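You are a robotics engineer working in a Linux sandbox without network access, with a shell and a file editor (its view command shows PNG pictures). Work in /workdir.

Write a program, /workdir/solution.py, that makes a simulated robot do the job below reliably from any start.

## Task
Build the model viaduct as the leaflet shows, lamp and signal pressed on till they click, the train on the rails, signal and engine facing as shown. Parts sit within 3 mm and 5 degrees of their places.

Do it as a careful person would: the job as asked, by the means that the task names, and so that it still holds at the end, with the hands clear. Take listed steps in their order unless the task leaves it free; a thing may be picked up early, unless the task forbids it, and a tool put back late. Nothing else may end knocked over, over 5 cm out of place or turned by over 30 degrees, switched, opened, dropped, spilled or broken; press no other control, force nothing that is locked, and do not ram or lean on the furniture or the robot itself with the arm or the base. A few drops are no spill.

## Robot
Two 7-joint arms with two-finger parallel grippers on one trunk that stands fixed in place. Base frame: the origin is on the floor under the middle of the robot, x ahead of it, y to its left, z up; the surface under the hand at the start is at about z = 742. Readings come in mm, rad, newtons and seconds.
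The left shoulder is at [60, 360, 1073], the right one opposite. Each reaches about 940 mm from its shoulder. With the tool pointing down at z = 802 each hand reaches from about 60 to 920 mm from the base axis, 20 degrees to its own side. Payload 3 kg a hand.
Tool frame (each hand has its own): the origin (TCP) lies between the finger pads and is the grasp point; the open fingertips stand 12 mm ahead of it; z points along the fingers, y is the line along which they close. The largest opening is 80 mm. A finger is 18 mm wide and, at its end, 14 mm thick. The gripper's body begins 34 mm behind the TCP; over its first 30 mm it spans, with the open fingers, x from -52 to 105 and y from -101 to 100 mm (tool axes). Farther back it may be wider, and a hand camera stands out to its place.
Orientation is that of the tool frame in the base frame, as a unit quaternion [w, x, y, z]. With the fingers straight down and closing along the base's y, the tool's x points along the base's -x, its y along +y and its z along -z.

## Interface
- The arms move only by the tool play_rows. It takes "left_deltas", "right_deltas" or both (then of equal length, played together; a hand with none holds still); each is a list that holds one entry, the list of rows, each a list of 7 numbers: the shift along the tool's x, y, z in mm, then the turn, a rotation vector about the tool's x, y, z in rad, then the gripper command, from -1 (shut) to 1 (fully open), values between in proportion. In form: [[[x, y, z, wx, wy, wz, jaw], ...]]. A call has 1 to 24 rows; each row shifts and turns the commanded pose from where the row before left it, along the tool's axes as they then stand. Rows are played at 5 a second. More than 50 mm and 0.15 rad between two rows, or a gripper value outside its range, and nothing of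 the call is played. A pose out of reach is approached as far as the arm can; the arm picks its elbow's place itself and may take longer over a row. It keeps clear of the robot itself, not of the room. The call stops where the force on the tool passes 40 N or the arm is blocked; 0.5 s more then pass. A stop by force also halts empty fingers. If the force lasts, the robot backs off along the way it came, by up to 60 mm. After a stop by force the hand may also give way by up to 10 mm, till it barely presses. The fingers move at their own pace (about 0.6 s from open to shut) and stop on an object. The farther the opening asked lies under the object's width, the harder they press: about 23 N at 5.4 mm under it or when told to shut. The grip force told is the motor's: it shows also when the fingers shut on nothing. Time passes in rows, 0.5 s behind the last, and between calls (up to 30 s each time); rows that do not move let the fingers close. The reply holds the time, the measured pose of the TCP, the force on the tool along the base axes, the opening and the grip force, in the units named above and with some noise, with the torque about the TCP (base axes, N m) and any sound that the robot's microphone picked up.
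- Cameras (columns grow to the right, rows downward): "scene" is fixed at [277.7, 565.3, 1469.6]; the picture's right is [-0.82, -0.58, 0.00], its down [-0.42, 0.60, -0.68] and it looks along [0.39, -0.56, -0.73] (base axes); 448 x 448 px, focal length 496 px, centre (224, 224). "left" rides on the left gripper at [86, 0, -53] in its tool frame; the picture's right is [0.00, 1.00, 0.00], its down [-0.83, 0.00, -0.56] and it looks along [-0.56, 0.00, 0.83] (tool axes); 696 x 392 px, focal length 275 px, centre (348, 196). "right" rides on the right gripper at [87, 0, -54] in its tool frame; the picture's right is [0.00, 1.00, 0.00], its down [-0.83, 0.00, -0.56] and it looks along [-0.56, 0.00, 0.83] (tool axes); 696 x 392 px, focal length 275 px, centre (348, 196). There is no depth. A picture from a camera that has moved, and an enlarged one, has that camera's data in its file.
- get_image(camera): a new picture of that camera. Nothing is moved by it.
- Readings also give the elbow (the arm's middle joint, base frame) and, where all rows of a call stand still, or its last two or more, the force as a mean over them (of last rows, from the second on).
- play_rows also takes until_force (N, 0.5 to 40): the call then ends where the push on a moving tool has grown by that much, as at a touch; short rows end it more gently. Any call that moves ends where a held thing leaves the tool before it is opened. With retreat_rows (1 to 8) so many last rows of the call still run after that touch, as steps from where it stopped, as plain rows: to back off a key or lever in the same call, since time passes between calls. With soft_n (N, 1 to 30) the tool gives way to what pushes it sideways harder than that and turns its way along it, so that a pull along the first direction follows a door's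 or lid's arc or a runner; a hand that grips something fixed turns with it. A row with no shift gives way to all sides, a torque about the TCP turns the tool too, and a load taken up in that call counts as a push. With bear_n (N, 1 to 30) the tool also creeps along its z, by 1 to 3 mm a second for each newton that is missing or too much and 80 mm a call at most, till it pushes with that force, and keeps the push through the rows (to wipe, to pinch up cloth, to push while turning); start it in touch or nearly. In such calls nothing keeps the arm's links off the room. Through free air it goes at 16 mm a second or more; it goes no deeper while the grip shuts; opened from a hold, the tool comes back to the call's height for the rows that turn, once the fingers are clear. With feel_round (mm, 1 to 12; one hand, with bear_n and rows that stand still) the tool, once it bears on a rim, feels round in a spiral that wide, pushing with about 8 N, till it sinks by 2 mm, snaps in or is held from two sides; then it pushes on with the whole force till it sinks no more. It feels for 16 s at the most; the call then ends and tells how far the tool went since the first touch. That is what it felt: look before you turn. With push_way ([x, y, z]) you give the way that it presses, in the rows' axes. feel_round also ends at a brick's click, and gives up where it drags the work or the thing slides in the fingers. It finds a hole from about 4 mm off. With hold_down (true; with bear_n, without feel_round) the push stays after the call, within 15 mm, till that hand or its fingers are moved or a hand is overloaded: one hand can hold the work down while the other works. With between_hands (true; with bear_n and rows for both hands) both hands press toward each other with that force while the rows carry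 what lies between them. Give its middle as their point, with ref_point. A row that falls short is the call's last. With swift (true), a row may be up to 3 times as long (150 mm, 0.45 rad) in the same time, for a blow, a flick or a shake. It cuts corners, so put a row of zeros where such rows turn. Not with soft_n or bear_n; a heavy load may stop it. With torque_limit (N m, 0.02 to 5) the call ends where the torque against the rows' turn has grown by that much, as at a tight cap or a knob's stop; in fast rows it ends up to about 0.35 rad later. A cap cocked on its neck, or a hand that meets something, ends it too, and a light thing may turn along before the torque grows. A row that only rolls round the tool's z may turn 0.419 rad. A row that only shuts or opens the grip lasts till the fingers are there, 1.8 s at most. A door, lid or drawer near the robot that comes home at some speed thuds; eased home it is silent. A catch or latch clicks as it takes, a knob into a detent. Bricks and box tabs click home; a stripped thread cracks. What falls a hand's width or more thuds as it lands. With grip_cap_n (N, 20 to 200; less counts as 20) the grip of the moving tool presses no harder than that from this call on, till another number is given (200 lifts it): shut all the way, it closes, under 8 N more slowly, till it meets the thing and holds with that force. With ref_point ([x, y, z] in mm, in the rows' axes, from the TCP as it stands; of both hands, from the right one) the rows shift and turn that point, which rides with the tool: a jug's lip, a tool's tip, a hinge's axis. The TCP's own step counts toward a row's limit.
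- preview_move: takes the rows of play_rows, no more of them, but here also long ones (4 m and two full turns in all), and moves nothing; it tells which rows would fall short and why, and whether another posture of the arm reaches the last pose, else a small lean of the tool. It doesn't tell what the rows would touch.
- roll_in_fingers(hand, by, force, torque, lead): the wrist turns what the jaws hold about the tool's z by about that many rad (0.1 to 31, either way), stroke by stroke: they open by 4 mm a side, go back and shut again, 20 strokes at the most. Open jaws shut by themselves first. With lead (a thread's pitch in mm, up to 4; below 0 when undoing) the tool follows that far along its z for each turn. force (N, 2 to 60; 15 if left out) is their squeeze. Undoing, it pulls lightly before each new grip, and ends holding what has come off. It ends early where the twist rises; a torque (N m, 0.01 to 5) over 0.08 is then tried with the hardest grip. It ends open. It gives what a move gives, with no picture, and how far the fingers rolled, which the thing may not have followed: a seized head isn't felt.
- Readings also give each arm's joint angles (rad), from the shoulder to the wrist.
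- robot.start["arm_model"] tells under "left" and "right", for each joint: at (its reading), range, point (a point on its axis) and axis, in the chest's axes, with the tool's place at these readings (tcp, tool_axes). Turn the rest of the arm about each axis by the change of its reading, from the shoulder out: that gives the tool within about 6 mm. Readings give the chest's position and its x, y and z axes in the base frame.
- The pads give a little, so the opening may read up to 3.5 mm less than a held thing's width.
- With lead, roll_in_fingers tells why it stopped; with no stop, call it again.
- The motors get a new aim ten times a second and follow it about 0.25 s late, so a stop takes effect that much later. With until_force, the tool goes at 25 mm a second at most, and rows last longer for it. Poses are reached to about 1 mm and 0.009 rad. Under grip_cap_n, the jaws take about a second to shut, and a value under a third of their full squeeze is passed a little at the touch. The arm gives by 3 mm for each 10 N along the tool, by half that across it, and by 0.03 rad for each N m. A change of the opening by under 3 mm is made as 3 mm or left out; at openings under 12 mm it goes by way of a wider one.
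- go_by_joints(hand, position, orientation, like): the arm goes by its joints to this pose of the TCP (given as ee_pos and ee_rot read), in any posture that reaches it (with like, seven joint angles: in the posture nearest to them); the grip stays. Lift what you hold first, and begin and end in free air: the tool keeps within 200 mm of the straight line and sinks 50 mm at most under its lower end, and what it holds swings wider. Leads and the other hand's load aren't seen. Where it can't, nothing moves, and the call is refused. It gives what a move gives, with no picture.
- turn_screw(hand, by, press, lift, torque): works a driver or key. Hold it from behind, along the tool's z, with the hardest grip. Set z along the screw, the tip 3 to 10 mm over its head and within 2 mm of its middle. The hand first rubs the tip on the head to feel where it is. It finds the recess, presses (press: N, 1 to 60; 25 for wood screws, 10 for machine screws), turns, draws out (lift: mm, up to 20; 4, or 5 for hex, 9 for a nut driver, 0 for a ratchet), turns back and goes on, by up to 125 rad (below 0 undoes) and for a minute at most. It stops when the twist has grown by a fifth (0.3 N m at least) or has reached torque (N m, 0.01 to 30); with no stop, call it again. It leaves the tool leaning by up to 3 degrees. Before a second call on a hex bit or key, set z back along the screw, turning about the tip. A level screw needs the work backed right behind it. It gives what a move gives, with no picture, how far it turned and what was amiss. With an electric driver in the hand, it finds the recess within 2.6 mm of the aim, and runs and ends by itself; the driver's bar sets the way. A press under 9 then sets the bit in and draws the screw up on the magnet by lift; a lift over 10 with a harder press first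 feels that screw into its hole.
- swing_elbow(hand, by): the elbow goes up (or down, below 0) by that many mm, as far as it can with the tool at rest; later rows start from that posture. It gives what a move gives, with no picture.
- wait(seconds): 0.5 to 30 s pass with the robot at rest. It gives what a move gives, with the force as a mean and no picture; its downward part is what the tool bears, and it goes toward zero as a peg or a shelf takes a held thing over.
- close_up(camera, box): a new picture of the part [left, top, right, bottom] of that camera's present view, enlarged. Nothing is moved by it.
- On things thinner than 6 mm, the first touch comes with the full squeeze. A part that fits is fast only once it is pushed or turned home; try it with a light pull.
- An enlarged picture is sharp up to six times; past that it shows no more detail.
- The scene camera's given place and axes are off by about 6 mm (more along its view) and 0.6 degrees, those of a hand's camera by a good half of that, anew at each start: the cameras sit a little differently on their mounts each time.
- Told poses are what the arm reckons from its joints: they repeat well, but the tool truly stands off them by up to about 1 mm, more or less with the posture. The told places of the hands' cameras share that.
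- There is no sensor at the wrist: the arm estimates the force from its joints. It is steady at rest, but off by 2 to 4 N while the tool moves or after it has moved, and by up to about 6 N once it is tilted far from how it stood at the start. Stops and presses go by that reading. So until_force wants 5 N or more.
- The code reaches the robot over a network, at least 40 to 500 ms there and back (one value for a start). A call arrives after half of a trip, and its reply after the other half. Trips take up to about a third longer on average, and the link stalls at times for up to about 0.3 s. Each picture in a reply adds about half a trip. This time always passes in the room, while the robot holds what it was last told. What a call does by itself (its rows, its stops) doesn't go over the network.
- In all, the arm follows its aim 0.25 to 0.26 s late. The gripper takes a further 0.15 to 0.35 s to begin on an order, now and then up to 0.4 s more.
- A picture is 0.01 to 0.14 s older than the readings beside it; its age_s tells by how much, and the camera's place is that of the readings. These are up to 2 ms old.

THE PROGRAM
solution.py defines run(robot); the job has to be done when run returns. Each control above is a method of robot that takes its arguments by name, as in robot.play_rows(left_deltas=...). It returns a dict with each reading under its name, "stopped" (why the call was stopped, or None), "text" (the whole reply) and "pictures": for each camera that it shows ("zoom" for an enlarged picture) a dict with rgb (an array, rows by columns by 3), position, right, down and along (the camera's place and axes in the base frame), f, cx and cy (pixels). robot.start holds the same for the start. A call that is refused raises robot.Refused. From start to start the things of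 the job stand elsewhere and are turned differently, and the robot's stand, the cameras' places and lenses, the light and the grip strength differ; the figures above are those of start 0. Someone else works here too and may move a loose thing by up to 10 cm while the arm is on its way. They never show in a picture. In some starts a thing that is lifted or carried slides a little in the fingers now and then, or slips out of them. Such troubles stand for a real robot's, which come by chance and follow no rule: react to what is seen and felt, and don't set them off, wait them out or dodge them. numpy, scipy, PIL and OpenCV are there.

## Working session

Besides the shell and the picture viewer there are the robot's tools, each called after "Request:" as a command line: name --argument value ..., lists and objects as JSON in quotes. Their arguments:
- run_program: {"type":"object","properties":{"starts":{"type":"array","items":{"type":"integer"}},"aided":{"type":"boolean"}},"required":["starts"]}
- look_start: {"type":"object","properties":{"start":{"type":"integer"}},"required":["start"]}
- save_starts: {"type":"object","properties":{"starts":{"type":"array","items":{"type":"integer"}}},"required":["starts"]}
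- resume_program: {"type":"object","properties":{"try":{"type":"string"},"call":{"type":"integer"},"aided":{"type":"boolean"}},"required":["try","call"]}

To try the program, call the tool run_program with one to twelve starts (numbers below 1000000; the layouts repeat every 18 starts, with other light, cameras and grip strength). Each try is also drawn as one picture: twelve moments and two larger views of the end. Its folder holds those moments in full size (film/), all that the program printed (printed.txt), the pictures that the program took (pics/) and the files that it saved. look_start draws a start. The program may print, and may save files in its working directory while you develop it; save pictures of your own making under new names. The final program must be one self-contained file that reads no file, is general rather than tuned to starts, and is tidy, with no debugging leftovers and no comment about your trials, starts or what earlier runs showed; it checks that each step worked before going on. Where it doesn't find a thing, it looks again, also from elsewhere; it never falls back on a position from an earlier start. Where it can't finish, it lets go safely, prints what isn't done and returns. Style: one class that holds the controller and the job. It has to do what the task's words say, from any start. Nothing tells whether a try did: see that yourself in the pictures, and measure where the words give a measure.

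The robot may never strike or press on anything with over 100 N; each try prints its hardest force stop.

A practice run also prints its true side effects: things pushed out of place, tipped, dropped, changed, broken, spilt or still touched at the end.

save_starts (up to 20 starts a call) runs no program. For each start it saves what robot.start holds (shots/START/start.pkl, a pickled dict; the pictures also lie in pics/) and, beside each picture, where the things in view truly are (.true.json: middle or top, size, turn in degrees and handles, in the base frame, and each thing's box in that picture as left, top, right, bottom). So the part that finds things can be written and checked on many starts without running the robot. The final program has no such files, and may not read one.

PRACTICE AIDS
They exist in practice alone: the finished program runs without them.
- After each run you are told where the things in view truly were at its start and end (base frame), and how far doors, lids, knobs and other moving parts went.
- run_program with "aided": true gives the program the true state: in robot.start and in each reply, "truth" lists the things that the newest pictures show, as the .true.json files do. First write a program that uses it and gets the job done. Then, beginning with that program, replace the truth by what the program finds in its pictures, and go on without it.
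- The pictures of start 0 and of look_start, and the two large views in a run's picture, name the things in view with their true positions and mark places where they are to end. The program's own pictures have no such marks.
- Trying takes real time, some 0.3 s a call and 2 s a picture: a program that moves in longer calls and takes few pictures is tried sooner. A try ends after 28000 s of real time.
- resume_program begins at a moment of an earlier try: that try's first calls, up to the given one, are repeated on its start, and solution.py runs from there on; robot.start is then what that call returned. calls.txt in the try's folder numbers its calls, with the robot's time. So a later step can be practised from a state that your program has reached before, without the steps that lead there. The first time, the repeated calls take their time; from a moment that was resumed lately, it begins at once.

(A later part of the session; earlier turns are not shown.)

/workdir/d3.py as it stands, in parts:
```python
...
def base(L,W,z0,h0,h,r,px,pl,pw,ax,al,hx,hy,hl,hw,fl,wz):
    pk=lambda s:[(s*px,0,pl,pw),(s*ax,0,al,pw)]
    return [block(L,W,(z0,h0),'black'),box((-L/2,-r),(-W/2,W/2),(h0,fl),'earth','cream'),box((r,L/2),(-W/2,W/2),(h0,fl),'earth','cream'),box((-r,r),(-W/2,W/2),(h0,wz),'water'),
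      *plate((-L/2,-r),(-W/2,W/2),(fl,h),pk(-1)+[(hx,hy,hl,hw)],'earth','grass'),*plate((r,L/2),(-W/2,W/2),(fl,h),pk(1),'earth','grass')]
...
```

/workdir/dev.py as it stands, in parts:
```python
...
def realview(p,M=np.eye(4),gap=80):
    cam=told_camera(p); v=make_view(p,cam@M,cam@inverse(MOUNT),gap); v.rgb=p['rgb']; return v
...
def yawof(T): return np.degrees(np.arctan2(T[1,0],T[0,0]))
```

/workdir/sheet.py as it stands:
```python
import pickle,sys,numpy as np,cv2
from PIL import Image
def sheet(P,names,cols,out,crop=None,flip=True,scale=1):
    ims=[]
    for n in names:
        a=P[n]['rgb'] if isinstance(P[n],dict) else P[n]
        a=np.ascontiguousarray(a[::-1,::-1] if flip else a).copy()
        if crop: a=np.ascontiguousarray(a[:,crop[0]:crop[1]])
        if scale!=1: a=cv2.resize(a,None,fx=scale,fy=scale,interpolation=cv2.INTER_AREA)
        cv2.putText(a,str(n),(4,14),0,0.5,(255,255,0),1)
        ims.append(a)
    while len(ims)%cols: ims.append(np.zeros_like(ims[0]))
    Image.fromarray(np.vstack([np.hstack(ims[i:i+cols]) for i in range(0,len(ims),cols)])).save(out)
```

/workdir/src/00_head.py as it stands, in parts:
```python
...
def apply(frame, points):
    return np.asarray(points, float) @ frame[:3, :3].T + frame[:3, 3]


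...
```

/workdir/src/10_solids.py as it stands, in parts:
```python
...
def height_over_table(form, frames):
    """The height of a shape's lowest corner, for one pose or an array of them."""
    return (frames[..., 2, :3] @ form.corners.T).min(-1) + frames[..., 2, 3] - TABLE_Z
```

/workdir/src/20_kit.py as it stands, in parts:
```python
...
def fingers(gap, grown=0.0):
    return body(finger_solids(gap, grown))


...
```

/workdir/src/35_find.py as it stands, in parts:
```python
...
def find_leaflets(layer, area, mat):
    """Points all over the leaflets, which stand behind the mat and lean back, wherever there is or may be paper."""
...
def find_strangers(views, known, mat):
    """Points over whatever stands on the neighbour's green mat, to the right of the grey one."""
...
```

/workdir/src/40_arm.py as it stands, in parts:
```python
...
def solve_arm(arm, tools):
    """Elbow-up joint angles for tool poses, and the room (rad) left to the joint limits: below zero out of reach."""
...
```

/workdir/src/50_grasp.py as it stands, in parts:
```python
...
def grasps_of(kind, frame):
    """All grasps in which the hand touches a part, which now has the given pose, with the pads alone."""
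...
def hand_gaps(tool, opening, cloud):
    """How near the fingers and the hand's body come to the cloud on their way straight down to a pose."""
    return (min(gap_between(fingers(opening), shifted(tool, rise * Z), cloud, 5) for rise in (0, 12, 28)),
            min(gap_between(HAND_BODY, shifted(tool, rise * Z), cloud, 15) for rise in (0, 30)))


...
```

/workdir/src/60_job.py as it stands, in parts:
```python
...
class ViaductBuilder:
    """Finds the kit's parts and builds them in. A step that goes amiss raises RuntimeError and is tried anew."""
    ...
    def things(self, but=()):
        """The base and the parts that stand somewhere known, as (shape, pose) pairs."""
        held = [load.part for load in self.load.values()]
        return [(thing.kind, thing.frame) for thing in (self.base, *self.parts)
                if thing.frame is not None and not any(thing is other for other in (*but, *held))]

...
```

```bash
            stages = [pose(spot, turn(Z, heading)) @ rest for rest in rests for heading in range(0, 360, 30)]
            stages = [stage for stage in stages if gap_between(kind, stage, cloud, 10) >= 10]
            between = np.array([grasp_costs(arms, kind, stage, grasps, cloud) for stage in stages]).reshape(-1, *take.shape)
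            final = leave
            for _ in range(3):
                onward = (between + own + leave.min(0)).min((1, 2), keepdims=True)
                leave = np.concatenate([final, between + onward + REGRASP_COST])
            ends += stages
        total = leave + take
        end, hand, grasp = np.unravel_index(total.argmin(), total.shape)
        if not np.isfinite(total.min()):
            return None
        return SimpleNamespace(cost=total.min(), part=part, hand=HANDS[hand], grasp=grasps[grasp], end=ends[end],
                               twin=twins[end] if end < len(twins) else None)

    def best_plan(self, parts, slot):
        plans = []
        for detour in (False, True):
            plans += filter(None, (self.plan(part, slot, detour) for part in parts))
            if plans and min(plan.cost for plan in plans) < REGRASP_COST + 5:
                break
        if not plans:
            raise RuntimeError(f'there is no way to take the {slot.kind.name} to its place')
        plan = min(plans, key=lambda plan: plan.cost)
        note_plan(plan) #D
        return plan

    # ------------------------------------------------------------ handling

    def take(self, plan, slot):
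        """Goes over the part, looks again, and grips and lifts it; gives the plan as it then stands."""
        part = plan.part
        for _ in range(4):
            hand, grasp = plan.hand, plan.grasp
            if abs(self.opening[hand] - grasp.opening) > 1:
                self.set_jaws(hand, grasp.opening)
            self.go(hand, shifted(part.frame @ grasp.frame, 50 * Z))
            if self.measure_loose(hand, part) < 5:
                break
            plan = self.best_plan([part], slot)
        else:
            raise RuntimeError(f'the {part.kind.name} does not keep still')
        target = part.frame @ grasp.frame
        self.move(hand, shifted(target, 32 * Z))
        if self.feel_toward(hand, target, 7, 4) > 1.5:
            raise RuntimeError(f'the fingers met something on their way to the {part.kind.name}')
        self.set_jaws(hand, 0)
        if abs(self.gap(hand) + 1 - grasp.width) > 3.5:
            raise RuntimeError(f'the fingers missed the {part.kind.name}')
        if part.slot:
            part.slot.part = part.slot = None
        self.load[hand] = SimpleNamespace(part=part, width=grasp.width, opening=grasp.opening, offset=inverse(self.tool(hand)) @ part.frame)
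        self.move(hand, shifted(target, 25 * Z), 8)
        return plan

    def look_at_load(self, hand, around=()):
        """Measures the held part; gives the picture, in which that part now counts as blocking the view."""
        load = self.load[hand]
        view = self.look(hand, np.vstack([apply(self.tool(hand) @ load.offset, load.part.kind.corners), *around]))
        self.measure_load(hand, view)
        view.blockers.append((load.part.kind, view.tool @ load.offset))
        return view

    def release(self, hand):
        load = self.load.pop(hand)
        load.part.frame = self.tool(hand) @ load.offset
        self.set_jaws(hand, load.opening)
        self.move(hand, shifted(self.tool(hand), 45 * Z), 12)

    def set_down(self, hand, frame):
        """Leaves the held part on the table."""
        load = self.load[hand]
        self.go(hand, shifted(frame @ inverse(load.offset), 25 * Z))
        self.look_at_load(hand)
        target = frame @ inverse(load.offset)
        self.move(hand, shifted(target, 8 * Z))
        self.feel_toward(hand, shifted(target, -1 * Z), 5, 1.5)
        self.release(hand)

    def line_up(self, hand, slot, twin, views):
        """Brings the held part just over its slot; gives the tool's pose that seats it."""
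        load = self.load[hand]
        goal = self.measure_model(views, slot) @ twin
        for _ in range(4):
            target = goal @ inverse(load.offset)
            self.move(hand, shifted(target, 22 * Z))
            self.move(hand, shifted(target, 11 * Z), 6)
            view = self.look_at_load(hand, [apply(goal, slot.kind.corners) + spread for spread in 25 * np.r_[[X, Y, -X, -Y, -Z]]])
            goal = self.measure_model([views[0], view], slot) @ twin
            if slot.kind.name == 'lamp':
                goal = upright_like(goal, view.tool @ load.offset)
            corrected = goal @ inverse(view.tool @ load.offset) @ self.aim[hand]
            miss = np.abs(apply(shifted(goal, 11 * Z), slot.kind.corners) - apply(view.tool @ load.offset, slot.kind.corners)).max()
            note('miss', miss) #D
            if miss < 2:
                return corrected
        raise RuntimeError(f'the {slot.kind.name} will not line up')

    def build_in(self, hand, slot, twin):
        """Carries the held part to its slot, seats it and lets go."""
        load = self.load[hand]
        over = shifted(self.base.frame @ slot.place @ twin @ inverse(load.offset), 30 * Z)
        beside = [shifted(over, side * 55 * over[:3, 1]) for side in (1, -1)]
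        beside.sort(key=lambda tool: np.linalg.norm(tool[:2, 3] - (60, 360 * SIDE[hand])))
        self.go(hand, next((tool for tool in beside if self.way_to(hand, tool)), over))
        views = [self.look_at_load(hand, [apply(self.base.frame @ slot.place, 1.5 * slot.kind.corners) - 40 * Z])]
        self.go(hand, shifted(self.base.frame @ slot.place @ twin @ inverse(load.offset), 30 * Z))
        for _ in range(3):
            target = self.line_up(hand, slot, twin, views)
            self.move(hand, shifted(target, 8.5 * Z))
            if slot.kind.name in POSTS:
                seated = self.press_on(hand, target)
            else:
                seated = self.feel_toward(hand, shifted(target, -1 * Z), 7, 1.2) < 2.6
            if seated:
                break
            self.move(hand, shifted(self.aim[hand], 8 * Z), 6)
        else:
            raise RuntimeError(f'the {slot.kind.name} does not go in')
        self.release(hand)
        self.check_built_in(hand, slot, load.part)

    def press_on(self, hand, target):
        """Presses a post on to its stud; tells whether it clicked."""
        self.feel_toward(hand, shifted(target, -12 * Z), 35, 1.2)
        return 'click' in self.reading['text']

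    def check_built_in(self, hand, slot, part):
        kind = slot.kind
        view = self.look(hand, apply(part.frame, 1.6 * kind.corners - 0.6 * kind.centre))
        view.blockers.append((kind, part.frame))
        goal = self.measure_model([view], slot, [part])
        view.blockers.pop()
        frame, sureness = settle([view], kind, part.frame, self.things([part]), 2.5, loose=3)
        miss = min(np.abs(apply(frame, kind.corners) - apply(goal @ twin, kind.corners)).max() for twin in kind.symmetry)
        note_fit(f'built miss={miss:.1f}', view, kind, frame, sureness, goal) #D
        part.frame = frame
        if sureness < SURE:
            self.lose(part)
        if sureness < SURE or miss > 2.2:
            raise RuntimeError(f'the {kind.name} does not sit right')
        slot.part, part.slot, part.frame = part, slot, self.base.frame @ slot.place

    # ------------------------------------------------------------ the job

    def advance(self, slot):
        """Moves a part into the slot, or a stage nearer to it."""
        parts = [part for part in self.parts if part.kind is slot.kind and not part.slot and part.frame is not None]
        plan = self.take(self.best_plan(parts, slot), slot)
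        if plan.twin is None:
            self.set_down(plan.hand, plan.end)
        else:
            self.build_in(plan.hand, slot, plan.twin)

    def run(self):
        self.survey()
        for slot in self.slots:
            for _ in range(4):
                if not slot.part:
                    self.advance(slot)
        for hand in HANDS:
            self.park(hand)


def run(robot):
    ViaductBuilder(robot).run()
E
cat >> src/00_head.py <<'E'


def upright_like(frame, other):
    """The frame turned about its own z to head the way the other does."""
    x = other[:3, 0] @ frame[:3, :3]
    return frame @ pose(rotation=turn(Z, np.degrees(np.arctan2(x[1], x[0]))))
E
cat > debug.py <<'E'
# ---- dev only
import pickle, time, traceback
_LOG = open('log.txt', 'w', buffering=1); _REC = []; _T0 = time.time(); _N = [0, 0]
np.set_printoptions(legacy='1.25', suppress=True, precision=1, linewidth=200)
def _f(x):
    if isinstance(x, np.ndarray) and x.shape == (4, 4):
        return f'<{x[0,3]:.1f},{x[1,3]:.1f},{x[2,3]:.1f} yaw{np.degrees(np.arctan2(x[1,0],x[0,0])):.1f} tilt{np.degrees(np.arccos(np.clip(x[2,2],-1,1))):.1f}>'
    if isinstance(x, (float, np.floating)): return f'{x:.2f}'
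    return str(x)
def note(*a): print(f'[{time.time()-_T0:.0f}s c{_N[1]}]', *map(_f, a), file=_LOG)
def note_play(self, hand, rows, options):
    r = self.reading; t = self.tool(hand); extra = [l for l in r['text'].split('\n') if not l.startswith(('left_', 'right_', 'time', 'chest', 'truth'))]
    note(' play', hand[0], len(rows), options or '', f"t={r['time']:.0f}", t[:3, 3], 'err', t[:3, 3] - self.aim[hand][:3, 3], angle_between(t, self.aim[hand]), 'F', r[hand + '_force'], 'gap', self.gap(hand), r['stopped'] or '', ' | '.join(extra)[:300])
def note_view(self, hand, view, picture, gap):
    view.number = _N[0]; _N[0] += 1
    _REC.append(dict(what='view', n=view.number, call=_N[1], hand=hand, jpg=cv2.imencode('.png', picture['rgb'])[1], f=view.f, cx=picture['cx'], cy=picture['cy'], view=view, tool=view.tool, gap=gap, truth=_TRUTH[0]))
def note_fit(what, view, form, frame, sure, prior):
    name = getattr(form, 'name', 'asm'); d = apply(frame, form.centre) - apply(prior, form.centre)
    note(what, f'v{view.number}', name, float(sure), frame, 'd', d, np.degrees(rotation_between(prior, frame)))
    _REC.append(dict(what=what, n=view.number, name=name, members=[(m.name, p) for m, p in form.members], frame=frame, prior=prior, sure=sure, blockers=[(b.name, p) for b, p in view.blockers[1:]]))
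def note_world(self):
    note('world', self.mat, [p.kind.name for p in self.parts if p.frame is None])
    _REC.append(dict(what='world', mat=self.mat, fixtures=self.fixtures, base=self.base.frame, parts=[(p.kind.name, p.frame) for p in self.parts]))
def note_plan(p):
    t = p.part.frame @ p.grasp.frame; e = p.end @ p.grasp.frame
    lean = lambda t: round(float(np.degrees(np.arccos(np.clip(-t[2, 2], -1, 1)))))
    note('PLAN', p.part.kind.name, p.hand, 'cost', p.cost, 'w', p.grasp.width, 'lean', lean(t), lean(e), 'from', p.part.frame, 'to', 'slot' if p.twin is not None else p.end)
_TRUTH = [None]
class _Robot:
    def __init__(s, r): s._r = r; s.start = r.start; s.Refused = r.Refused
    def __getattr__(s, name):
        def call(**k):
            _N[1] += 1; out = getattr(s._r, name)(**k); _TRUTH[0] = out.get('truth'); return out
        return call
_run = run
def run(robot):
    try: _run(_Robot(robot))
    except Exception:
        note(traceback.format_exc()); print('CRASH', traceback.format_exc()[-300:])
    finally:
        for r in _REC:
            if 'view' in r: r['camera'] = r.pop('view').camera
        pickle.dump(_REC, open('rec.pkl', 'wb'))
E
cat > build.py <<'E'
import glob,sys,re
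parts=[open(f).read().rstrip('\n') for f in sorted(glob.glob('/workdir/src/*.py'))]
s='\n\n\n'.join(parts)+'\n'
if 'final' in sys.argv: s=''.join(l for l in s.splitlines(True) if not l.rstrip().endswith('#D'))
else: s+='\n\n'+open('/workdir/debug.py').read()
compile(s,'solution.py','exec'); open('/workdir/solution.py','w').write(s); print(len(s.splitlines()),'lines')
E
python - <<'E'
s=open('/workdir/dev.py').read()
a=s.index('def realview'); b=s.index('def yawof')
s=s[:a]+'''MOUNT=pose((86,0,-53),np.array([[0,1,0],[-.8273,0,-.5617],[-.5617,0,.8273]]).T)
def realview(p,M=np.eye(4),gap=80):
    cam=told_camera(p); v=make_view(p,cam@M,cam@inverse(MOUNT),gap); v.rgb=p['rgb']; return v
def note(*a,**k): pass
note_play=note_view=note_fit=note_world=note_plan=note
def load_rec(run):
    R=pickle.load(open(glob.glob(f'/workdir/runs/{run}*/rec.pkl')[0],'rb')); return R
def rec_view(R,n):
    r=[r for r in R if r['what']=='view' and r['n']==n][0]; rgb=cv2.imdecode(r['jpg'],1)
    v=make_view(dict(rgb=rgb,f=r['f'],cx=r['cx'],cy=r['cy']),r['camera'],r['tool'],r['gap']); v.rgb=rgb; v.truth=r['truth']; return v
'''+s[b:]
open('/workdir/dev.py','w').write(s)
E
cat > t_plan.py <<'E'
from dev import *
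def note_plan(p):
    t = p.part.frame @ p.grasp.frame; e = p.end @ p.grasp.frame
    lean = lambda t: round(float(np.degrees(np.arccos(np.clip(-t[2, 2], -1, 1)))))
    OUT.append(f"{p.part.kind.name[:4]}:{p.hand[0]}{p.cost:.0f}/w{p.grasp.width:.0f}/{lean(t)},{lean(e)}{'' if p.twin is not None else '*'}")
import dev; dev.note_plan=note_plan
for s in map(int,sys.argv[1:]):
    t0=time.time(); OUT=[]
    B=ViaductBuilder(SimpleNamespace(start=pickle.load(open(f'shots/{s}/start.pkl','rb'))))
    mat,_,known=pickle.load(open(f'v/known{s}.pkl','rb')); B.mat=mat
    P=pickle.load(open(f'runs/007_start{s}/pics.pkl','rb')); cal=pickle.load(open('cal.pkl','rb'))[0]
    views=[realview(P[f's_{h}{i}'],cal[s,h]) for h in('left','right') for i in range(6)]
    B.base.frame=known[0][1]; tr=things_of(P['start']['truth'])
    for n in ('abutment','pier'):
        known=[k for k in known if k[0]!=n]+[(n,pose(np.array(t['centre'])-turn(Z,t['yaw'])@B.kit[n].centre,turn(Z,t['yaw']))) for t in tr if NAMES[t['name']]==n]
    for n,T in known[1:]: next(p for p in B.parts if p.kind.name==n and p.frame is None).frame=T
    st=find_strangers(views,B.things(),mat); B.fixtures=np.vstack([find_leaflets(cache(partial(plan_layer,views,BENCH)),BENCH,mat),st])
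    for slot in B.slots:
        for _ in range(4):
            try: p=B.best_plan([p for p in B.parts if p.kind is slot.kind and not p.slot],slot)
            except RuntimeError as e: OUT.append('FAIL '+slot.kind.name); p=SimpleNamespace(part=[p for p in B.parts if p.kind is slot.kind and not p.slot][0],end=B.base.frame@slot.place,twin=1)
            p.part.frame=p.end
            if p.twin is not None: p.part.slot=slot; slot.part=p.part; break
    print(s,round(time.time()-t0),len(st),st[:,1].max()-mat[1] if len(st) else '',' '.join(OUT),flush=True)
E
export OMP_NUM_THREADS=1 OPENBLAS_NUM_THREADS=1; (python t_plan.py 0 1 2 4 > o1.txt 2>&1 &  python t_plan.py 9 11 15 16 > o2.txt 2>&1; wait); cat o1.txt o2.txt
```

```text
0 39 933 -50.0 abut:l0/w13/0,0 abut:l0/w13/0,0 pier:l0/w44/0,0 pier:l10/w28/0,0* pier:l0/w44/0,0 hut:l3/w30/15,15 arch:l0/w36/0,0 arch:l0/w36/2,0 arch:r0/w36/1,0 FAIL deck trac:r4/w24/0,0 para:r4/w8/0,0 para:r4/w8/1,0 lamp:r32/w5/4,4* lamp:r21/w5/31,63* lamp:r2/w5/15,15 sign:r23/w5/34,63* sign:r2/w5/15,15 FAIL wagon engi:r4/w24/16,15
1 25 999 -50.0 abut:l0/w13/0,0 abut:l0/w13/0,0 pier:l0/w44/0,0 pier:r1/w44/15,15 hut:l12/w20/0,0* hut:l2/w30/15,15 arch:l0/w36/2,0 arch:l0/w36/1,0 arch:l0/w36/1,0 deck:l1/w58/1,0 trac:r4/w24/0,0 para:r4/w8/0,0 para:r4/w8/1,0 lamp:r30/w5/4,4* lamp:r21/w5/31,63* lamp:l2/w5/0,0 FAIL signal wago:r0/w24/0,0 engi:r1/w24/0,0
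2 25 1065 -50.0 abut:l0/w13/0,0 abut:l9/w36/45,45 pier:l3/w44/15,15 pier:l4/w44/30,30 hut:l3/w30/14,15 arch:l0/w36/0,0 arch:r0/w36/2,0 arch:l1/w36/1,0 deck:l0/w58/1,0 trac:r4/w24/0,0 para:r4/w8/0,0 para:r4/w8/0,0 FAIL lamp sign:r39/w5/6,6* sign:r28/w5/30,66* sign:r2/w5/15,15 wago:r1/w24/1,0 FAIL engine
4 18 975 -50.0 abut:l0/w13/0,0 abut:l0/w13/0,0 pier:l0/w44/0,0 pier:l0/w44/0,0 hut:l2/w30/15,15 arch:l0/w36/1,0 arch:l0/w36/1,0 arch:l0/w36/1,0 FAIL deck trac:r4/w24/0,0 para:r4/w8/1,0 para:r4/w8/1,0 FAIL lamp sign:r28/w5/30,66* sign:l2/w5/15,15 wago:r0/w24/1,0 engi:r1/w24/1,0
9 27 1047 -44.0 abut:l0/w13/0,0 abut:l10/w36/45,45 pier:l0/w44/0,0 pier:l1/w44/15,15 hut:l3/w30/16,15 arch:r0/w36/0,0 arch:r0/w36/2,0 arch:l1/w36/0,0 FAIL deck trac:r4/w24/0,0 para:r4/w8/0,0 para:r4/w8/0,0 lamp:r21/w5/34,60* lamp:l2/w5/0,0 sign:r37/w5/6,6* sign:l28/w5/30,66* sign:r2/w5/15,15 wago:r0/w24/1,0 FAIL engine
11 18 1113 -44.0 abut:l0/w13/0,0 abut:l0/w13/0,0 pier:l0/w44/0,0 pier:l0/w44/0,0 hut:r3/w30/15,15 arch:l0/w36/1,0 arch:l0/w36/1,0 arch:l0/w36/3,0 FAIL deck trac:r4/w24/1,0 para:r4/w8/1,0 para:r4/w8/1,0 FAIL lamp sign:r28/w5/30,66* sign:l2/w5/15,15 wago:r1/w44/1,0 engi:r2/w53/16,15
15 32 1017 -50.0 abut:l0/w13/0,0 abut:l1/w13/15,15 pier:r0/w44/0,0 pier:l0/w44/0,0 hut:l13/w20/16,15* hut:l2/w30/15,15 arch:l0/w36/1,0 arch:r0/w36/1,0 arch:l10/w69/1,0* arch:l0/w36/0,0 deck:l0/w58/1,0 trac:r4/w24/0,0 para:r4/w8/0,0 para:r4/w8/0,0 lamp:r31/w5/4,4* lamp:l21/w5/31,63* lamp:r2/w5/15,15 FAIL signal wago:r1/w24/2,0 engi:r2/w24/15,15
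16 23 963 -50.0 abut:l0/w13/0,0 abut:l0/w13/0,0 pier:l0/w44/0,0 pier:l7/w44/30,30 hut:l2/w30/15,15 arch:l0/w36/0,0 arch:l0/w36/2,0 arch:l0/w36/1,0 FAIL deck trac:r4/w24/0,0 para:r4/w8/0,0 para:r4/w8/0,0 FAIL lamp FAIL signal wago:r0/w24/1,0 FAIL engine
```

```bash
cd /workdir; cat > t_why.py <<'E'
from dev import *
def why(B,part):
    kind=part.kind; gs=grasps_of(kind,part.frame); out=[]
    clouds={'fix':B.fixtures,'own':apply(part.frame,kind.skin)}
    for i,(k,T) in enumerate(B.things([part])):
        if np.linalg.norm(T[:3,3]-part.frame[:3,3])<300: clouds[k.name+str(i)]=apply(T,k.skin)
    for g in gs:
        t=part.frame@g.frame; lean=np.degrees(np.arccos(-t[2,2]))
        if lean>32 or abs(t[2,1])>.2: continue
        room=[solve_arm(a,[t])[1][0] for a in B.arms.values()]
        res={n:hand_gaps(t,g.opening,c) for n,c in clouds.items()}
        out.append((min(min(r[0],r[1]-2.7) for r in res.values()),f"w{g.width} lean{lean:.0f} yaw{yawof(t):.0f} room{np.array(room)} low{height_over_table(fingers(g.opening),t):.1f} "+str({n:np.array(r) for n,r in res.items() if r[0]<.5 or r[1]<3})))
    print(kind.name,part.frame[:3,3],yawof(part.frame),len(gs),B.mat)
    for o in sorted(out,key=lambda o:-o[0])[:int(os.environ.get('N',4))]: print('   ',o[1])
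for a in sys.argv[1:]:
    s,name=a.split(':'); s=int(s)
    B=ViaductBuilder(SimpleNamespace(start=pickle.load(open(f'shots/{s}/start.pkl','rb'))))
    mat,_,known=pickle.load(open(f'v/known{s}.pkl','rb')); B.mat=mat
    P=pickle.load(open(f'runs/007_start{s}/pics.pkl','rb')); cal=pickle.load(open('cal.pkl','rb'))[0]
    views=[realview(P[f's_{h}{i}'],cal[s,h]) for h in('left','right') for i in range(6)]
    B.base.frame=known[0][1]
    for n,T in known[1:]: next(p for p in B.parts if p.kind.name==n and p.frame is None).frame=T
    st=find_strangers(views,B.things(),mat); B.fixtures=np.vstack([find_leaflets(cache(partial(plan_layer,views,BENCH)),BENCH,mat),st])
    for slot,p in zip(B.slots,B.parts):
        if slot.kind.name==name: print(s,end=' '); why(B,p); break
        p.frame=B.base.frame@slot.place
E
python t_why.py 0:deck 4:deck 9:deck 11:deck 16:deck 0:wagon 2:engine 9:engine 16:engine 1:signal 15:signal 2:lamp 4:lamp 11:lamp 16:lamp
```

```text
0 deck [529.84 -17.45 741.39] -94.64994371539598 60 [ 472. -392.  796.  360.]
    w58.2 lean30 yaw-95 room[-0.07  0.89] low2.4 {'abutment2': array([ 5.  , -2.02]), 'pier4': array([ 5.  , -0.85]), 'arch7': array([ 5.  , -0.96])}
    w58.2 lean15 yaw-95 room[-0.18  0.82] low2.4 {'pier4': array([ 5.  , -5.68]), 'arch7': array([ 5.  , -3.06]), 'arch8': array([5.  , 0.24])}
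    w58.2 lean30 yaw-95 room[-0.07  0.91] low2.3 {'abutment2': array([ 5.  , -0.97]), 'pier4': array([ 5.  , -5.68]), 'arch7': array([ 5.  , -2.24]), 'arch8': array([ 5.  , -1.57])}
    w58.2 lean15 yaw-95 room[-0.19  0.82] low2.3 {'pier4': array([ 5.  , -7.11]), 'arch7': array([ 5.  , -3.85]), 'arch8': array([ 5.  , -4.43])}
4 deck [520.51  84.13 741.39] -91.2908039924106 60 [ 470. -292.  796.  462.]
    w58.2 lean30 yaw-91 room[-0.03  0.92] low2.5 {'abutment1': array([5. , 0.6]), 'pier3': array([ 5. , -1.5]), 'arch6': array([5.  , 1.53]), 'arch8': array([5.  , 2.21])}
    w58.2 lean30 yaw-91 room[-0.04  0.91] low2.5 {'pier3': array([ 5.  , -2.55]), 'arch6': array([5.  , 0.75]), 'arch8': array([5.  , 0.63])}
    w58.2 lean15 yaw-91 room[-0.18  0.87] low2.5 {'pier3': array([ 5.  , -2.59]), 'arch6': array([5.  , 0.71]), 'arch8': array([5.  , 0.12])}
    w58.2 lean15 yaw-91 room[-0.18  0.89] low2.5 {'pier3': array([ 5.  , -2.77]), 'arch6': array([5.  , 0.53]), 'arch8': array([ 5.  , -0.93])}
9 deck [630.76 -43.9  740.86] -93.80780381762574 60 [ 568. -444.  894.  312.]
    w58.2 lean31 yaw-94 room[-0.24  0.99] low1.2 {'abutment2': array([5.  , 1.97]), 'pier4': array([ 5.  , -9.54]), 'arch7': array([ 5.  , -6.55]), 'arch8': array([ 5.  , -5.62])}
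    w58.2 lean16 yaw-94 room[-0.25  0.96] low1.7 {'pier3': array([ 5.  , -1.33]), 'pier4': array([ 5.  , -6.18]), 'arch7': array([ 5.  , -7.17]), 'arch8': array([ 5.  , -9.61])}
    w58.2 lean16 yaw86 room[0.74 0.4 ] low1.7 {'pier3': array([ 5.  , -1.33]), 'pier4': array([ 5.  , -6.18]), 'arch7': array([ 5.  , -7.17]), 'arch8': array([ 5.  , -9.61])}
    w58.2 lean1 yaw-94 room[-0.08  0.96] low1.4 {'pier3': array([5.  , 1.42]), 'pier4': array([ 5. , -6.7]), 'arch7': array([5.  , 0.55]), 'arch8': array([ 5.  , -9.97])}
11 deck [563.02  84.83 741.83] -90.20964761963641 60 [ 520. -294.  848.  462.]
    w58.2 lean30 yaw90 room[ 0.92 -0.09] low2.8 {'pier3': array([5.  , 0.16])}
    w58.2 lean15 yaw90 room[ 0.86 -0.14] low2.8 {'pier3': array([5.  , 0.16]), 'arch8': array([5.  , 2.41])}
    w58.2 lean15 yaw90 room[ 0.88 -0.15] low2.8 {'pier3': array([ 5.  , -0.03]), 'arch8': array([5.  , 0.97])}
    w58.2 lean0 yaw90 room[ 0.89 -0.25] low2.8 {'pier3': array([ 5.  , -0.04]), 'arch8': array([5., 0.])}
16 deck [512.52 -63.14 741.59] -90.49940053625576 60 [ 470. -442.  796.  312.]
    w58.2 lean15 yaw-90 room[0.21 0.92] low2.5 {'pier3': array([ 5.  , -6.12]), 'pier4': array([ 5.  , -0.88]), 'arch6': array([ 5. , -6.2]), 'arch8': array([ 5.  , -7.18])}
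    w58.2 lean30 yaw90 room[ 0.95 -0.01] low2.4 {'abutment1': array([ 5.  , -7.26]), 'pier3': array([ 5.  , -5.11]), 'hut5': array([ 1.73, -1.38]), 'arch6': array([ 5.  , -4.95])}
    w58.2 lean0 yaw-90 room[-0.23  0.83] low2.4 {'pier3': array([ 5.  , -6.78]), 'pier4': array([5.  , 1.81]), 'arch6': array([5.  , 1.04]), 'arch8': array([ 5.  , -7.56])}
    w58.2 lean0 yaw90 room[ 1.01 -0.08] low2.4 {'pier3': array([ 5.  , -6.78]), 'pier4': array([5.  , 1.81]), 'arch6': array([5.  , 1.04]), 'arch8': array([ 5.  , -7.56])}
0 wagon [743.17 -64.94 742.14] 70.25048428314925 96 [ 472. -392.  796.  360.]
    w43.6 lean30 yaw160 room[-1. -1.] low11.8 {'fix': array([5.  , 1.51])}
    w43.6 lean1 yaw-20 room[-1.   0.7] low11.7 {'fix': array([ 5.  , -0.06])}
    w43.6 lean15 yaw160 room[-1.    0.39] low11.8 {'arch7': array([ 5.  , -0.77]), 'arch8': array([ 5.  , -0.54]), 'deck9': array([  5.  , -12.15]), 'track10': array([ 5.  , -1.41]), 'parapet11': array([ 5.  , -9.44])}
    w43.6 lean15 yaw-20 room[0.61 0.78] low11.7 {'abutment2': array([ 5.  , -1.45]), 'arch7': array([5.  , 2.45]), 'deck9': array([  5.  , -12.51]), 'track10': array([5.  , 2.54]), 'parapet11': array([ 5.  , -5.73]), 'signal14': array([ 5.  , -6.73])}
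2 engine [ 850.28 -193.42  741.18] 66.00475359905442 96 [ 570. -440.  894.  312.]
    w53 lean15 yaw-24 room[-1.    0.56] low12.0 {'signal14': array([ 5.  , -0.38])}
    w53 lean0 yaw-24 room[-1. -1.] low12.0 {'fix': array([ 5.  , -3.97])}
    w53 lean15 yaw156 room[-1. -1.] low12.0 {'deck9': array([ 5.  , -4.96]), 'parapet11': array([5.  , 1.92]), 'signal14': array([ 5.  , -5.94])}
    w53 lean30 yaw156 room[-1. -1.] low12.0 {'fix': array([ 5.  , -7.33])}
9 engine [ 846.69 -169.62  742.58] 112.94925610860903 96 [ 568. -444.  894.  312.]
    w53 lean15 yaw-157 room[-1. -1.] low13.2 {'deck9': array([ 5.  , -0.45])}
    w53 lean1 yaw23 room[-1. -1.] low13.2 {'fix': array([ 5.  , -2.94])}
    w53 lean30 yaw-157 room[-1. -1.] low13.2 {'fix': array([ 5.  , -4.01])}
    w53 lean1 yaw-157 room[-1. -1.] low13.2 {'deck9': array([ 5.  , -0.62]), 'signal14': array([ 5. , -5.8])}
16 engine [ 741.35 -114.16  740.85] -58.55932007750161 96 [ 470. -442.  796.  312.]
    w53 lean1 yaw31 room[-1.   0.3] low11.7 {'deck9': array([5.  , 2.93])}
    w53 lean15 yaw-149 room[-1.    0.51] low11.9 {'deck9': array([5.  , 1.66])}
    w53 lean30 yaw-149 room[-1. -1.] low11.9 {'fix': array([ 5.  , -3.53])}
    w24.2 lean15 yaw122 room[-1.    0.73] low11.6 {'fix': array([ 5.  , -4.44]), 'deck9': array([ 5.  , -2.46]), 'signal14': array([5.  , 0.85])}
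1 signal [804.25 123.76 748.86] 143.5774359458425 104 [ 470. -440.  796.  312.]
    w4.6 lean10 yaw-108 room[ 0.34 -1.  ] low8.7 {'fix': array([ -6.37, -23.45])}
    w4.6 lean10 yaw72 room[ 0.42 -1.  ] low8.7 {'fix': array([ -6.37, -23.45])}
    w4.6 lean7 yaw-108 room[ 0.37 -1.  ] low9.2 {'fix': array([ -4.32, -23.52])}
    w4.6 lean7 yaw72 room[ 0.43 -1.  ] low9.2 {'fix': array([ -4.32, -23.52])}
15 signal [ 700.61 -229.27  750.13] 112.60262355152582 138 [ 522. -440.  848.  312.]
    w4.6 lean30 yaw-157 room[-1. -1.] low0.4 {'own': array([ 0.41, 15.  ]), 'base0': array([-6.95, 15.  ]), 'abutment2': array([ 5.  , -1.82]), 'pier4': array([ 5.  , -1.14]), 'arch7': array([ 5.  , -8.41]), 'deck9': array([  5.  , -13.74]), 'track10': array([5.  , 0.78]), 'parapet11': array([ 5.  , -9.52])}
    w4.6 lean30 yaw23 room[-1. -1.] low0.4 {'fix': array([5.  , 2.67]), 'own': array([ 0.41, 15.  ]), 'base0': array([-6.95, 15.  ]), 'abutment2': array([ 5.  , -1.82]), 'pier4': array([ 5.  , -1.14]), 'arch7': array([ 5.  , -8.41]), 'deck9': array([  5.  , -13.74]), 'track10': array([5.  , 0.78]), 'parapet11': array([ 5.  , -9.52])}
    w4.6 lean27 yaw23 room[-1.    0.31] low0.4 {'fix': array([5.  , 2.91]), 'own': array([ 0.5, 15. ]), 'base0': array([-6.96, 15.  ]), 'abutment2': array([ 5.  , -4.74]), 'pier4': array([ 5.  , -1.18]), 'arch7': array([  5.  , -10.56]), 'deck9': array([  5.  , -16.69]), 'track10': array([ 5.  , -2.47]), 'parapet11': array([  5.  , -12.04])}
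    w4.6 lean27 yaw-157 room[-1.    0.31] low0.4 {'own': array([ 0.5, 15. ]), 'base0': array([-6.96, 15.  ]), 'abutment2': array([ 5.  , -4.74]), 'pier4': array([ 5.  , -1.18]), 'arch7': array([  5.  , -10.56]), 'deck9': array([  5.  , -16.69]), 'track10': array([ 5.  , -2.47]), 'parapet11': array([  5.  , -12.04])}
2 lamp [ 830.38 -315.77  749.79] -95.86397399638476 100 [ 570. -440.  894.  312.]
    w4.6 lean4 yaw-95 room[-1.    0.48] low1.7 {'fix': array([5.  , 1.11])}
    w4.6 lean4 yaw85 room[-1.    0.27] low1.7 {'fix': array([5.  , 1.11])}
    w4.6 lean4 yaw85 room[-1.    0.27] low1.4 {'fix': array([ 5.  , -1.77])}
    w4.6 lean4 yaw-95 room[-1.    0.47] low1.4 {'fix': array([ 5.  , -1.77])}
4 lamp [747.34  47.78 749.77] 173.28867409943837 100 [ 470. -292.  796.  462.]
    w4.6 lean3 yaw173 room[ 0.25 -1.  ] low2.2 {'fix': array([5.  , 1.45]), 'deck9': array([ 5.  , -2.07]), 'parapet12': array([5.  , 0.87])}
    w4.6 lean3 yaw173 room[ 0.32 -1.  ] low2.4 {'arch6': array([5. , 2.6]), 'arch8': array([5.  , 2.72]), 'deck9': array([ 5.  , -4.82]), 'parapet12': array([ 5.  , -1.43])}
    w4.6 lean18 yaw173 room[-1. -1.] low2.5 {'fix': array([  5.  , -10.16])}
    w4.6 lean24 yaw173 room[-1. -1.] low2.3 {'fix': array([  5.  , -11.72])}
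11 lamp [ 585.36 -129.01  749.37] -62.307255684106615 100 [ 520. -294.  848.  462.]
    w4.6 lean4 yaw118 room[0.86 0.4 ] low1.4 {'deck9': array([ 5.  , -0.38])}
    w4.6 lean4 yaw-62 room[0.12 0.95] low1.4 {'deck9': array([ 5.  , -0.38])}
    w4.6 lean31 yaw-62 room[-0.02  1.05] low1.2 {'deck9': array([ 5.  , -1.49])}
    w4.6 lean31 yaw118 room[ 0.49 -0.28] low1.2 {'deck9': array([ 5.  , -1.49])}
16 lamp [738.67 -64.3  750.12] -104.79077492690139 100 [ 470. -442.  796.  312.]
    w4.6 lean5 yaw-105 room[0.31 0.56] low1.5 {'fix': array([  5.  , -12.26]), 'pier3': array([ 5.  , -5.82]), 'arch6': array([ 5.  , -4.06]), 'deck9': array([  5.  , -13.19]), 'track10': array([ 5.  , -0.15]), 'parapet11': array([  5.  , -10.19])}
    w4.6 lean5 yaw75 room[ 0.34 -0.26] low1.5 {'fix': array([  5.  , -12.26]), 'pier3': array([ 5.  , -5.82]), 'arch6': array([ 5.  , -4.06]), 'deck9': array([  5.  , -13.19]), 'track10': array([ 5.  , -0.15]), 'parapet11': array([  5.  , -10.19])}
    w4.6 lean5 yaw75 room[ 0.32 -0.25] low1.8 {'fix': array([  5.  , -12.26]), 'pier3': array([ 5.  , -6.63]), 'arch6': array([ 5.  , -5.11]), 'arch8': array([5.  , 0.78]), 'deck9': array([  5.  , -13.91]), 'track10': array([ 5.  , -0.88]), 'parapet11': array([  5.  , -11.11])}
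    w4.6 lean5 yaw-105 room[0.31 0.58] low1.8 {'fix': array([  5.  , -12.26]), 'pier3': array([ 5.  , -6.63]), 'arch6': array([ 5.  , -5.11]), 'arch8': array([5.  , 0.78]), 'deck9': array([  5.  , -13.91]), 'track10': array([ 5.  , -0.88]), 'parapet11': array([  5.  , -11.11])}
```

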